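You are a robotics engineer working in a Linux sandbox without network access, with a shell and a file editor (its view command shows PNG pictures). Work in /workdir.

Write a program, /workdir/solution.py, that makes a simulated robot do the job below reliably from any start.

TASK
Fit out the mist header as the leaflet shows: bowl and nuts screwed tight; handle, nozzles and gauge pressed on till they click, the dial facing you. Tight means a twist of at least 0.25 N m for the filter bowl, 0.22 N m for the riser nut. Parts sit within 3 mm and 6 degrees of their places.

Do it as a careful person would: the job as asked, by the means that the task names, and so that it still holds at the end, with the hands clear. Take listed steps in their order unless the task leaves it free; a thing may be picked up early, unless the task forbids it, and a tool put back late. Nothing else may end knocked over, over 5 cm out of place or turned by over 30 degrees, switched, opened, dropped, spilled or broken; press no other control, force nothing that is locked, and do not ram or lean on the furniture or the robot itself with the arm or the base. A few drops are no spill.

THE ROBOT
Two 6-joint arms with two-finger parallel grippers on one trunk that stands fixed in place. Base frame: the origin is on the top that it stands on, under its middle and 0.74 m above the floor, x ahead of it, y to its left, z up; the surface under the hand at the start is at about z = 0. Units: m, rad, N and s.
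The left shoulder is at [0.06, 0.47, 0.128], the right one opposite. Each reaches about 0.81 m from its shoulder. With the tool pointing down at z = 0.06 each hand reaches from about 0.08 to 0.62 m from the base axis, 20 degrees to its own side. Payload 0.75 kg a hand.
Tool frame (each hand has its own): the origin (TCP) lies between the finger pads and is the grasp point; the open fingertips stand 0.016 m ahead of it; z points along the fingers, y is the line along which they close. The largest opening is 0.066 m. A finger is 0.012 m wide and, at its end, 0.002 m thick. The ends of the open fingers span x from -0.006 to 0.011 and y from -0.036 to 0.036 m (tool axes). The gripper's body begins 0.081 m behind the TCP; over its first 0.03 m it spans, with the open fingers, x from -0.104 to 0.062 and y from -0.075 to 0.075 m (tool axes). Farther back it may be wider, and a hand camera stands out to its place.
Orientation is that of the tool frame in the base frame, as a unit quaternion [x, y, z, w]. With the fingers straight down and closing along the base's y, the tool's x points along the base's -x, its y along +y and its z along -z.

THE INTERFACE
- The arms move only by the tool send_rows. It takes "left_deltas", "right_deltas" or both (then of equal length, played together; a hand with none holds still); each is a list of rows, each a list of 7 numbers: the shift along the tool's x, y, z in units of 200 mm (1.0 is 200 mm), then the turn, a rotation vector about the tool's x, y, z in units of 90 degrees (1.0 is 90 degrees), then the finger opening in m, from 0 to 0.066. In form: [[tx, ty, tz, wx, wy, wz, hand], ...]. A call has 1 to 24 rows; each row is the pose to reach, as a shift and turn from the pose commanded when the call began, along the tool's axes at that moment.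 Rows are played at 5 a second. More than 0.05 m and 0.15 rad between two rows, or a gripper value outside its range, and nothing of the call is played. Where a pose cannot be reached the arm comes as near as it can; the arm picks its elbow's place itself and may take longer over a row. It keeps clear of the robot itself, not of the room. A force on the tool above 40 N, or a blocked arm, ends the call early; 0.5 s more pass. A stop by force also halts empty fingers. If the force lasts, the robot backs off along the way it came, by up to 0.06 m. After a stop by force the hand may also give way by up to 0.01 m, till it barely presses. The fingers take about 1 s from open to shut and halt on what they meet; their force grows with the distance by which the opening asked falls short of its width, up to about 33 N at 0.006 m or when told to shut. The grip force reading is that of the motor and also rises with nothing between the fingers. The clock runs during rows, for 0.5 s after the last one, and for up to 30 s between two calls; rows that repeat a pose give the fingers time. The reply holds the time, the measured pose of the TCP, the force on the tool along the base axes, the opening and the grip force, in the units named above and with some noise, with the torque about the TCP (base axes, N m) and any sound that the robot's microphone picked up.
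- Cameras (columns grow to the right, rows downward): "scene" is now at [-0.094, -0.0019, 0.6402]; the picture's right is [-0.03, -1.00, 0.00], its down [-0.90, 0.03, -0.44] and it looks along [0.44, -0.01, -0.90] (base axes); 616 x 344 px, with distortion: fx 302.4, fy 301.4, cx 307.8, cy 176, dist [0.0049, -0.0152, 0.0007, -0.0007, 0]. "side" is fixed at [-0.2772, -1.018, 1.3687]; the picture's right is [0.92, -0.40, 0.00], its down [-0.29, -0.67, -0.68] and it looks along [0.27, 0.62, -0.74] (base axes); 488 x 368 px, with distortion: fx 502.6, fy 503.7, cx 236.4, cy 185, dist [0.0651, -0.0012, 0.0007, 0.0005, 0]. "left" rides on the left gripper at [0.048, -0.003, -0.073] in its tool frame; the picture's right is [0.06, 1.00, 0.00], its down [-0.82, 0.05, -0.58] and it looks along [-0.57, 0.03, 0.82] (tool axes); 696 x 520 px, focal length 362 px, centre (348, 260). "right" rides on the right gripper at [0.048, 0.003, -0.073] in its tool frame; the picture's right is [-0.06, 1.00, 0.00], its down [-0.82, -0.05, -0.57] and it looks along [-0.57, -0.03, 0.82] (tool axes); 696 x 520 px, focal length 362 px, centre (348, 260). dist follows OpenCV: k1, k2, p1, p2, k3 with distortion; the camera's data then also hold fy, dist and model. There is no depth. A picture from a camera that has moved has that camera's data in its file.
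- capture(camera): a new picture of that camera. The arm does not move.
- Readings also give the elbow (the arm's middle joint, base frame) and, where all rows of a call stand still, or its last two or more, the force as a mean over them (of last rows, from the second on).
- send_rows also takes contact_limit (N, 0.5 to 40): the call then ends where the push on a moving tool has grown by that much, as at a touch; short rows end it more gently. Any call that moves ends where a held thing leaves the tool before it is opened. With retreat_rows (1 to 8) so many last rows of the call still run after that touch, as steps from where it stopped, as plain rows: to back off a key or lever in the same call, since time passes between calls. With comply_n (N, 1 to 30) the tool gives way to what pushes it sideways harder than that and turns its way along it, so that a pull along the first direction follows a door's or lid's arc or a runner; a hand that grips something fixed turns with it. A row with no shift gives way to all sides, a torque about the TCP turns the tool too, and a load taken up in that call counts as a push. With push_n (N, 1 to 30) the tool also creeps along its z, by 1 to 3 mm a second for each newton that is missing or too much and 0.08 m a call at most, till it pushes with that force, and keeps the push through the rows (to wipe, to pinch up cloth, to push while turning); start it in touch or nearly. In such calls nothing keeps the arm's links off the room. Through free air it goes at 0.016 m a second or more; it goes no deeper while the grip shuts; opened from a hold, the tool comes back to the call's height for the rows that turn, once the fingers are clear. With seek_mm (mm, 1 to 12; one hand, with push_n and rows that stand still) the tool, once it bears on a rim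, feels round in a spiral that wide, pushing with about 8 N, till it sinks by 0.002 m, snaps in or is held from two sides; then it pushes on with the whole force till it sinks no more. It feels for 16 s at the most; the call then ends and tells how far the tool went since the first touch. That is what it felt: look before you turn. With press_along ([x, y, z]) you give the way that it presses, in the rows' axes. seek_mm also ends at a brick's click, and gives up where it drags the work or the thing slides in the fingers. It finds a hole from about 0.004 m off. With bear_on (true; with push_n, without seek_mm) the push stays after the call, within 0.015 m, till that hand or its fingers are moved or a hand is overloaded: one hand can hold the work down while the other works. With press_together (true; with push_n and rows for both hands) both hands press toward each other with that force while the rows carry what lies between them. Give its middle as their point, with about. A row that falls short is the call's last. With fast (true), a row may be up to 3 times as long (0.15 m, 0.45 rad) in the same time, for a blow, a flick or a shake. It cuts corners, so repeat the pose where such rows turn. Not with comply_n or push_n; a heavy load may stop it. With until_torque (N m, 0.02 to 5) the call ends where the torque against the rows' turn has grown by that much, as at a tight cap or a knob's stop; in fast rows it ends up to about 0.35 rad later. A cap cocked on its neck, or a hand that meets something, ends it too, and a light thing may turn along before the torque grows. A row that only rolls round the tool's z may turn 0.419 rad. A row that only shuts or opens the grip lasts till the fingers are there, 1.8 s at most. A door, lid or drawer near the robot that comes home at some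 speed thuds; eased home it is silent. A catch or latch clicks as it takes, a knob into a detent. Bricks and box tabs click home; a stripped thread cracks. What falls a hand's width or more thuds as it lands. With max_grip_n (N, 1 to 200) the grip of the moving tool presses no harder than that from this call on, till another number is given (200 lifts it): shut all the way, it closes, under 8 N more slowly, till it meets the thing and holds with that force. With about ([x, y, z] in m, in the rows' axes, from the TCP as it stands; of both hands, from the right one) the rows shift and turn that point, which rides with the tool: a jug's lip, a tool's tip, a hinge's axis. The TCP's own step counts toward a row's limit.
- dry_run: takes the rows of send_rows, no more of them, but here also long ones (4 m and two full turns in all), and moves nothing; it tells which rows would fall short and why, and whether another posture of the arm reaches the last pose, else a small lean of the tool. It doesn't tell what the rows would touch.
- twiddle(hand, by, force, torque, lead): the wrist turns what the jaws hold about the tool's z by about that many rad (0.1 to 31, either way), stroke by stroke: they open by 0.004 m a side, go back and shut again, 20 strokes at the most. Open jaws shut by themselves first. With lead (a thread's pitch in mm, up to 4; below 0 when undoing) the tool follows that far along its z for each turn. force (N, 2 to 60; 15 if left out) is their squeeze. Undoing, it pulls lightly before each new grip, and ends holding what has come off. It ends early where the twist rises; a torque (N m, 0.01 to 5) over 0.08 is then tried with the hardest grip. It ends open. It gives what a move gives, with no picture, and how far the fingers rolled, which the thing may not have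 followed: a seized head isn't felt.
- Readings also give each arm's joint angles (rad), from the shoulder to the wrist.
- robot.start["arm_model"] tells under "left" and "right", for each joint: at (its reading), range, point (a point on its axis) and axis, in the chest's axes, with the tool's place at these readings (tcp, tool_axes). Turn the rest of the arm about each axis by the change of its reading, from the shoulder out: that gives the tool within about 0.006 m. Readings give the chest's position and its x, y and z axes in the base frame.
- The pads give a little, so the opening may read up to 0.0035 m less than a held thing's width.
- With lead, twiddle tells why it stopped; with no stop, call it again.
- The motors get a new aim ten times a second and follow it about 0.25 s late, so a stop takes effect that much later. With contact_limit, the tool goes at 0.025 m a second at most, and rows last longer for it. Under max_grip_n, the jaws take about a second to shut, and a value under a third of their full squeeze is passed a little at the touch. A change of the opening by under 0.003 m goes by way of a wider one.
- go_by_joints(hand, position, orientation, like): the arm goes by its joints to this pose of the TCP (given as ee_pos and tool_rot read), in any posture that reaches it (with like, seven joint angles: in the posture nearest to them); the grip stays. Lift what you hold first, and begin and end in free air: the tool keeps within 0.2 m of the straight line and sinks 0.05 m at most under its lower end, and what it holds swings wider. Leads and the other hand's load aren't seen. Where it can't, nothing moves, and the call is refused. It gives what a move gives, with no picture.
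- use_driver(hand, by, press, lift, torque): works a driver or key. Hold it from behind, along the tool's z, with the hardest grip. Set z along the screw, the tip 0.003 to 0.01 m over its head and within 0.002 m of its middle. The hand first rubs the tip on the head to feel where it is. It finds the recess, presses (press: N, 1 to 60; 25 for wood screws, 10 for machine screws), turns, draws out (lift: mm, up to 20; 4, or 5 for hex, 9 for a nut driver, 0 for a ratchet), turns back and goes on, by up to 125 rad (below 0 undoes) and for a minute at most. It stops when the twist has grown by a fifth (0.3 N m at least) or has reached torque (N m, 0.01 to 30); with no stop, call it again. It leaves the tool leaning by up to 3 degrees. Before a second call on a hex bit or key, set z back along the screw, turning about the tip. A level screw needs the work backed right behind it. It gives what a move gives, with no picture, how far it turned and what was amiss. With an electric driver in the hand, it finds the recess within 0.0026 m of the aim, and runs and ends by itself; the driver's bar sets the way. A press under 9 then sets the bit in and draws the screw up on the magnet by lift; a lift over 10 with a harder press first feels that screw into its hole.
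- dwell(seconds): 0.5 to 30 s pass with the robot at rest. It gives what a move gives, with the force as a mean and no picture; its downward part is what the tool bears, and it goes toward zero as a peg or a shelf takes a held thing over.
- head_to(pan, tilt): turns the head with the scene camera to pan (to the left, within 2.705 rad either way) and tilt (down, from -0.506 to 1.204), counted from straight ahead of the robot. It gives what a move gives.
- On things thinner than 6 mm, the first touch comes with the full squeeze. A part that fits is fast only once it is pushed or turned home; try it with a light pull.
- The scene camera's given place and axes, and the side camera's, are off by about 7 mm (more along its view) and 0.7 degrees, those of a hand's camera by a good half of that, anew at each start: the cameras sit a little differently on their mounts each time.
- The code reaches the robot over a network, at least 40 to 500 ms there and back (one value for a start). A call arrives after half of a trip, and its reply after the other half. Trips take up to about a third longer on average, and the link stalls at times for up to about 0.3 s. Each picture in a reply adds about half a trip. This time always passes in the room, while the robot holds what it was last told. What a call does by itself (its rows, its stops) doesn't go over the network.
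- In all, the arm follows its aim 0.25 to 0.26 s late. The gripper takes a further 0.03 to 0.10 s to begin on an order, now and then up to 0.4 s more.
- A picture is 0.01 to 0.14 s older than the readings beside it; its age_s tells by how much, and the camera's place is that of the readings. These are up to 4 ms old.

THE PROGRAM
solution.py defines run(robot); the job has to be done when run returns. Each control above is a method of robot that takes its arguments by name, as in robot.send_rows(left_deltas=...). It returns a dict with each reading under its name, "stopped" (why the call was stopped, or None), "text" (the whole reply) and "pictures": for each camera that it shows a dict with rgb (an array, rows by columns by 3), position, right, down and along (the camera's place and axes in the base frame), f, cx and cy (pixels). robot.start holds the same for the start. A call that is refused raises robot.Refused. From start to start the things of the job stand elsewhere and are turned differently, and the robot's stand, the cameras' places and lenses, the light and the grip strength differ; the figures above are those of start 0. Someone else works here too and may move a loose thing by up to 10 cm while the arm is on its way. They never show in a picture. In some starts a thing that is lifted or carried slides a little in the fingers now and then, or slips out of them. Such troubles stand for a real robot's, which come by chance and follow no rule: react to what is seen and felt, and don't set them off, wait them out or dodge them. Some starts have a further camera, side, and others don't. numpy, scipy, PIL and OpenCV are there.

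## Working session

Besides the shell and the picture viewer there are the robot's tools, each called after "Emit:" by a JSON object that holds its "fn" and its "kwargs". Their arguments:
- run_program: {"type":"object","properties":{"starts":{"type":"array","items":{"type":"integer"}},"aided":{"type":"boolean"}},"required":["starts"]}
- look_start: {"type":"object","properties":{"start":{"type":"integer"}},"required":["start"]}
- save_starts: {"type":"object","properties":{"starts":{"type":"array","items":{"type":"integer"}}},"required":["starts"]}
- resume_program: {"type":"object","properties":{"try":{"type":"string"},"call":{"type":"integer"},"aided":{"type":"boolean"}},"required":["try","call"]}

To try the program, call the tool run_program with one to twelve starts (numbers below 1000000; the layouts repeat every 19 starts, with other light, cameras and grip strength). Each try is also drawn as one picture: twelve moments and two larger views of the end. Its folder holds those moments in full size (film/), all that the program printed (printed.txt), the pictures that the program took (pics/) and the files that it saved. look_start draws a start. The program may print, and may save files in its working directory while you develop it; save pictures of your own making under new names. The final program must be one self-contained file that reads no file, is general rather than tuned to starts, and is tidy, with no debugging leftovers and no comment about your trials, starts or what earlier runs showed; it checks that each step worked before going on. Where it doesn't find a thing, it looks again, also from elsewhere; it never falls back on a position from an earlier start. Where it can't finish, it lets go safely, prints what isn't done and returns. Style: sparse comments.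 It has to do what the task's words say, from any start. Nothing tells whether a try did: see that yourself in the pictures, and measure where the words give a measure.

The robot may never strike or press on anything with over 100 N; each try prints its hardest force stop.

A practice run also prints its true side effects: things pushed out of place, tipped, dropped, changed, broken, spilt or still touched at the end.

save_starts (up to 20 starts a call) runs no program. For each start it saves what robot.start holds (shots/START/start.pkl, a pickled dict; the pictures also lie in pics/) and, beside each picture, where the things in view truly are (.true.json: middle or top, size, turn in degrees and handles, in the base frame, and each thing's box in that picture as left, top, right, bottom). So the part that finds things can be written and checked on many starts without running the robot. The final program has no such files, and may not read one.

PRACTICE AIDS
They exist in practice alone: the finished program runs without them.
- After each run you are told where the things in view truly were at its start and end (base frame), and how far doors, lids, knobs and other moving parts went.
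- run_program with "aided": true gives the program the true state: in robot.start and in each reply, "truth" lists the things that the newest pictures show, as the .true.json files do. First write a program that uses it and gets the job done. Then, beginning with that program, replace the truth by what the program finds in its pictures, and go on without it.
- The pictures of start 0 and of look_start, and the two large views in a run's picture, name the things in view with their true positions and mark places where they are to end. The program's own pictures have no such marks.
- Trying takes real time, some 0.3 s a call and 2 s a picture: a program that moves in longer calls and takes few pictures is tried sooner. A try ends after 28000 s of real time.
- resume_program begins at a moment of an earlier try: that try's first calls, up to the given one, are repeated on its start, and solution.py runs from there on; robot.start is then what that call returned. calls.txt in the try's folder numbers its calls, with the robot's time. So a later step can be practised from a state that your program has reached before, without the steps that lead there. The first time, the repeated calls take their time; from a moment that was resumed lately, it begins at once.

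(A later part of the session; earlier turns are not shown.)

View /workdir/view/a.png

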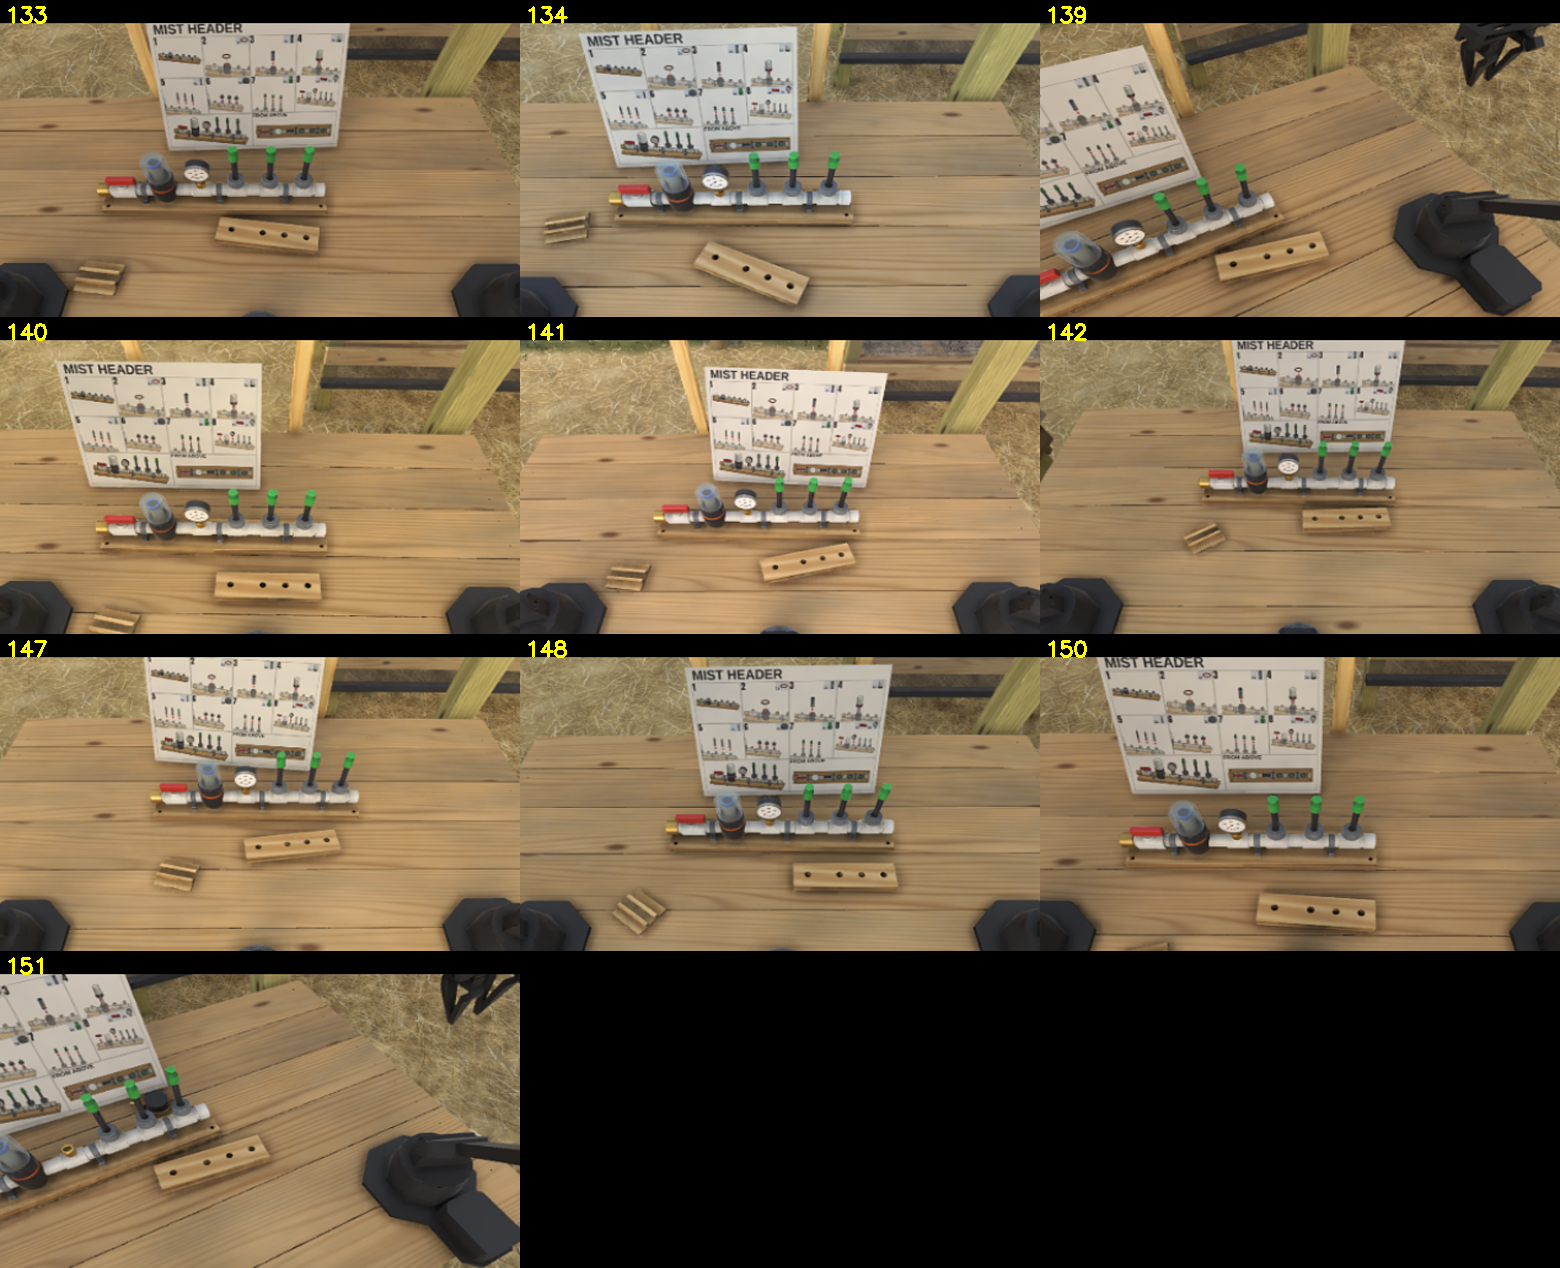

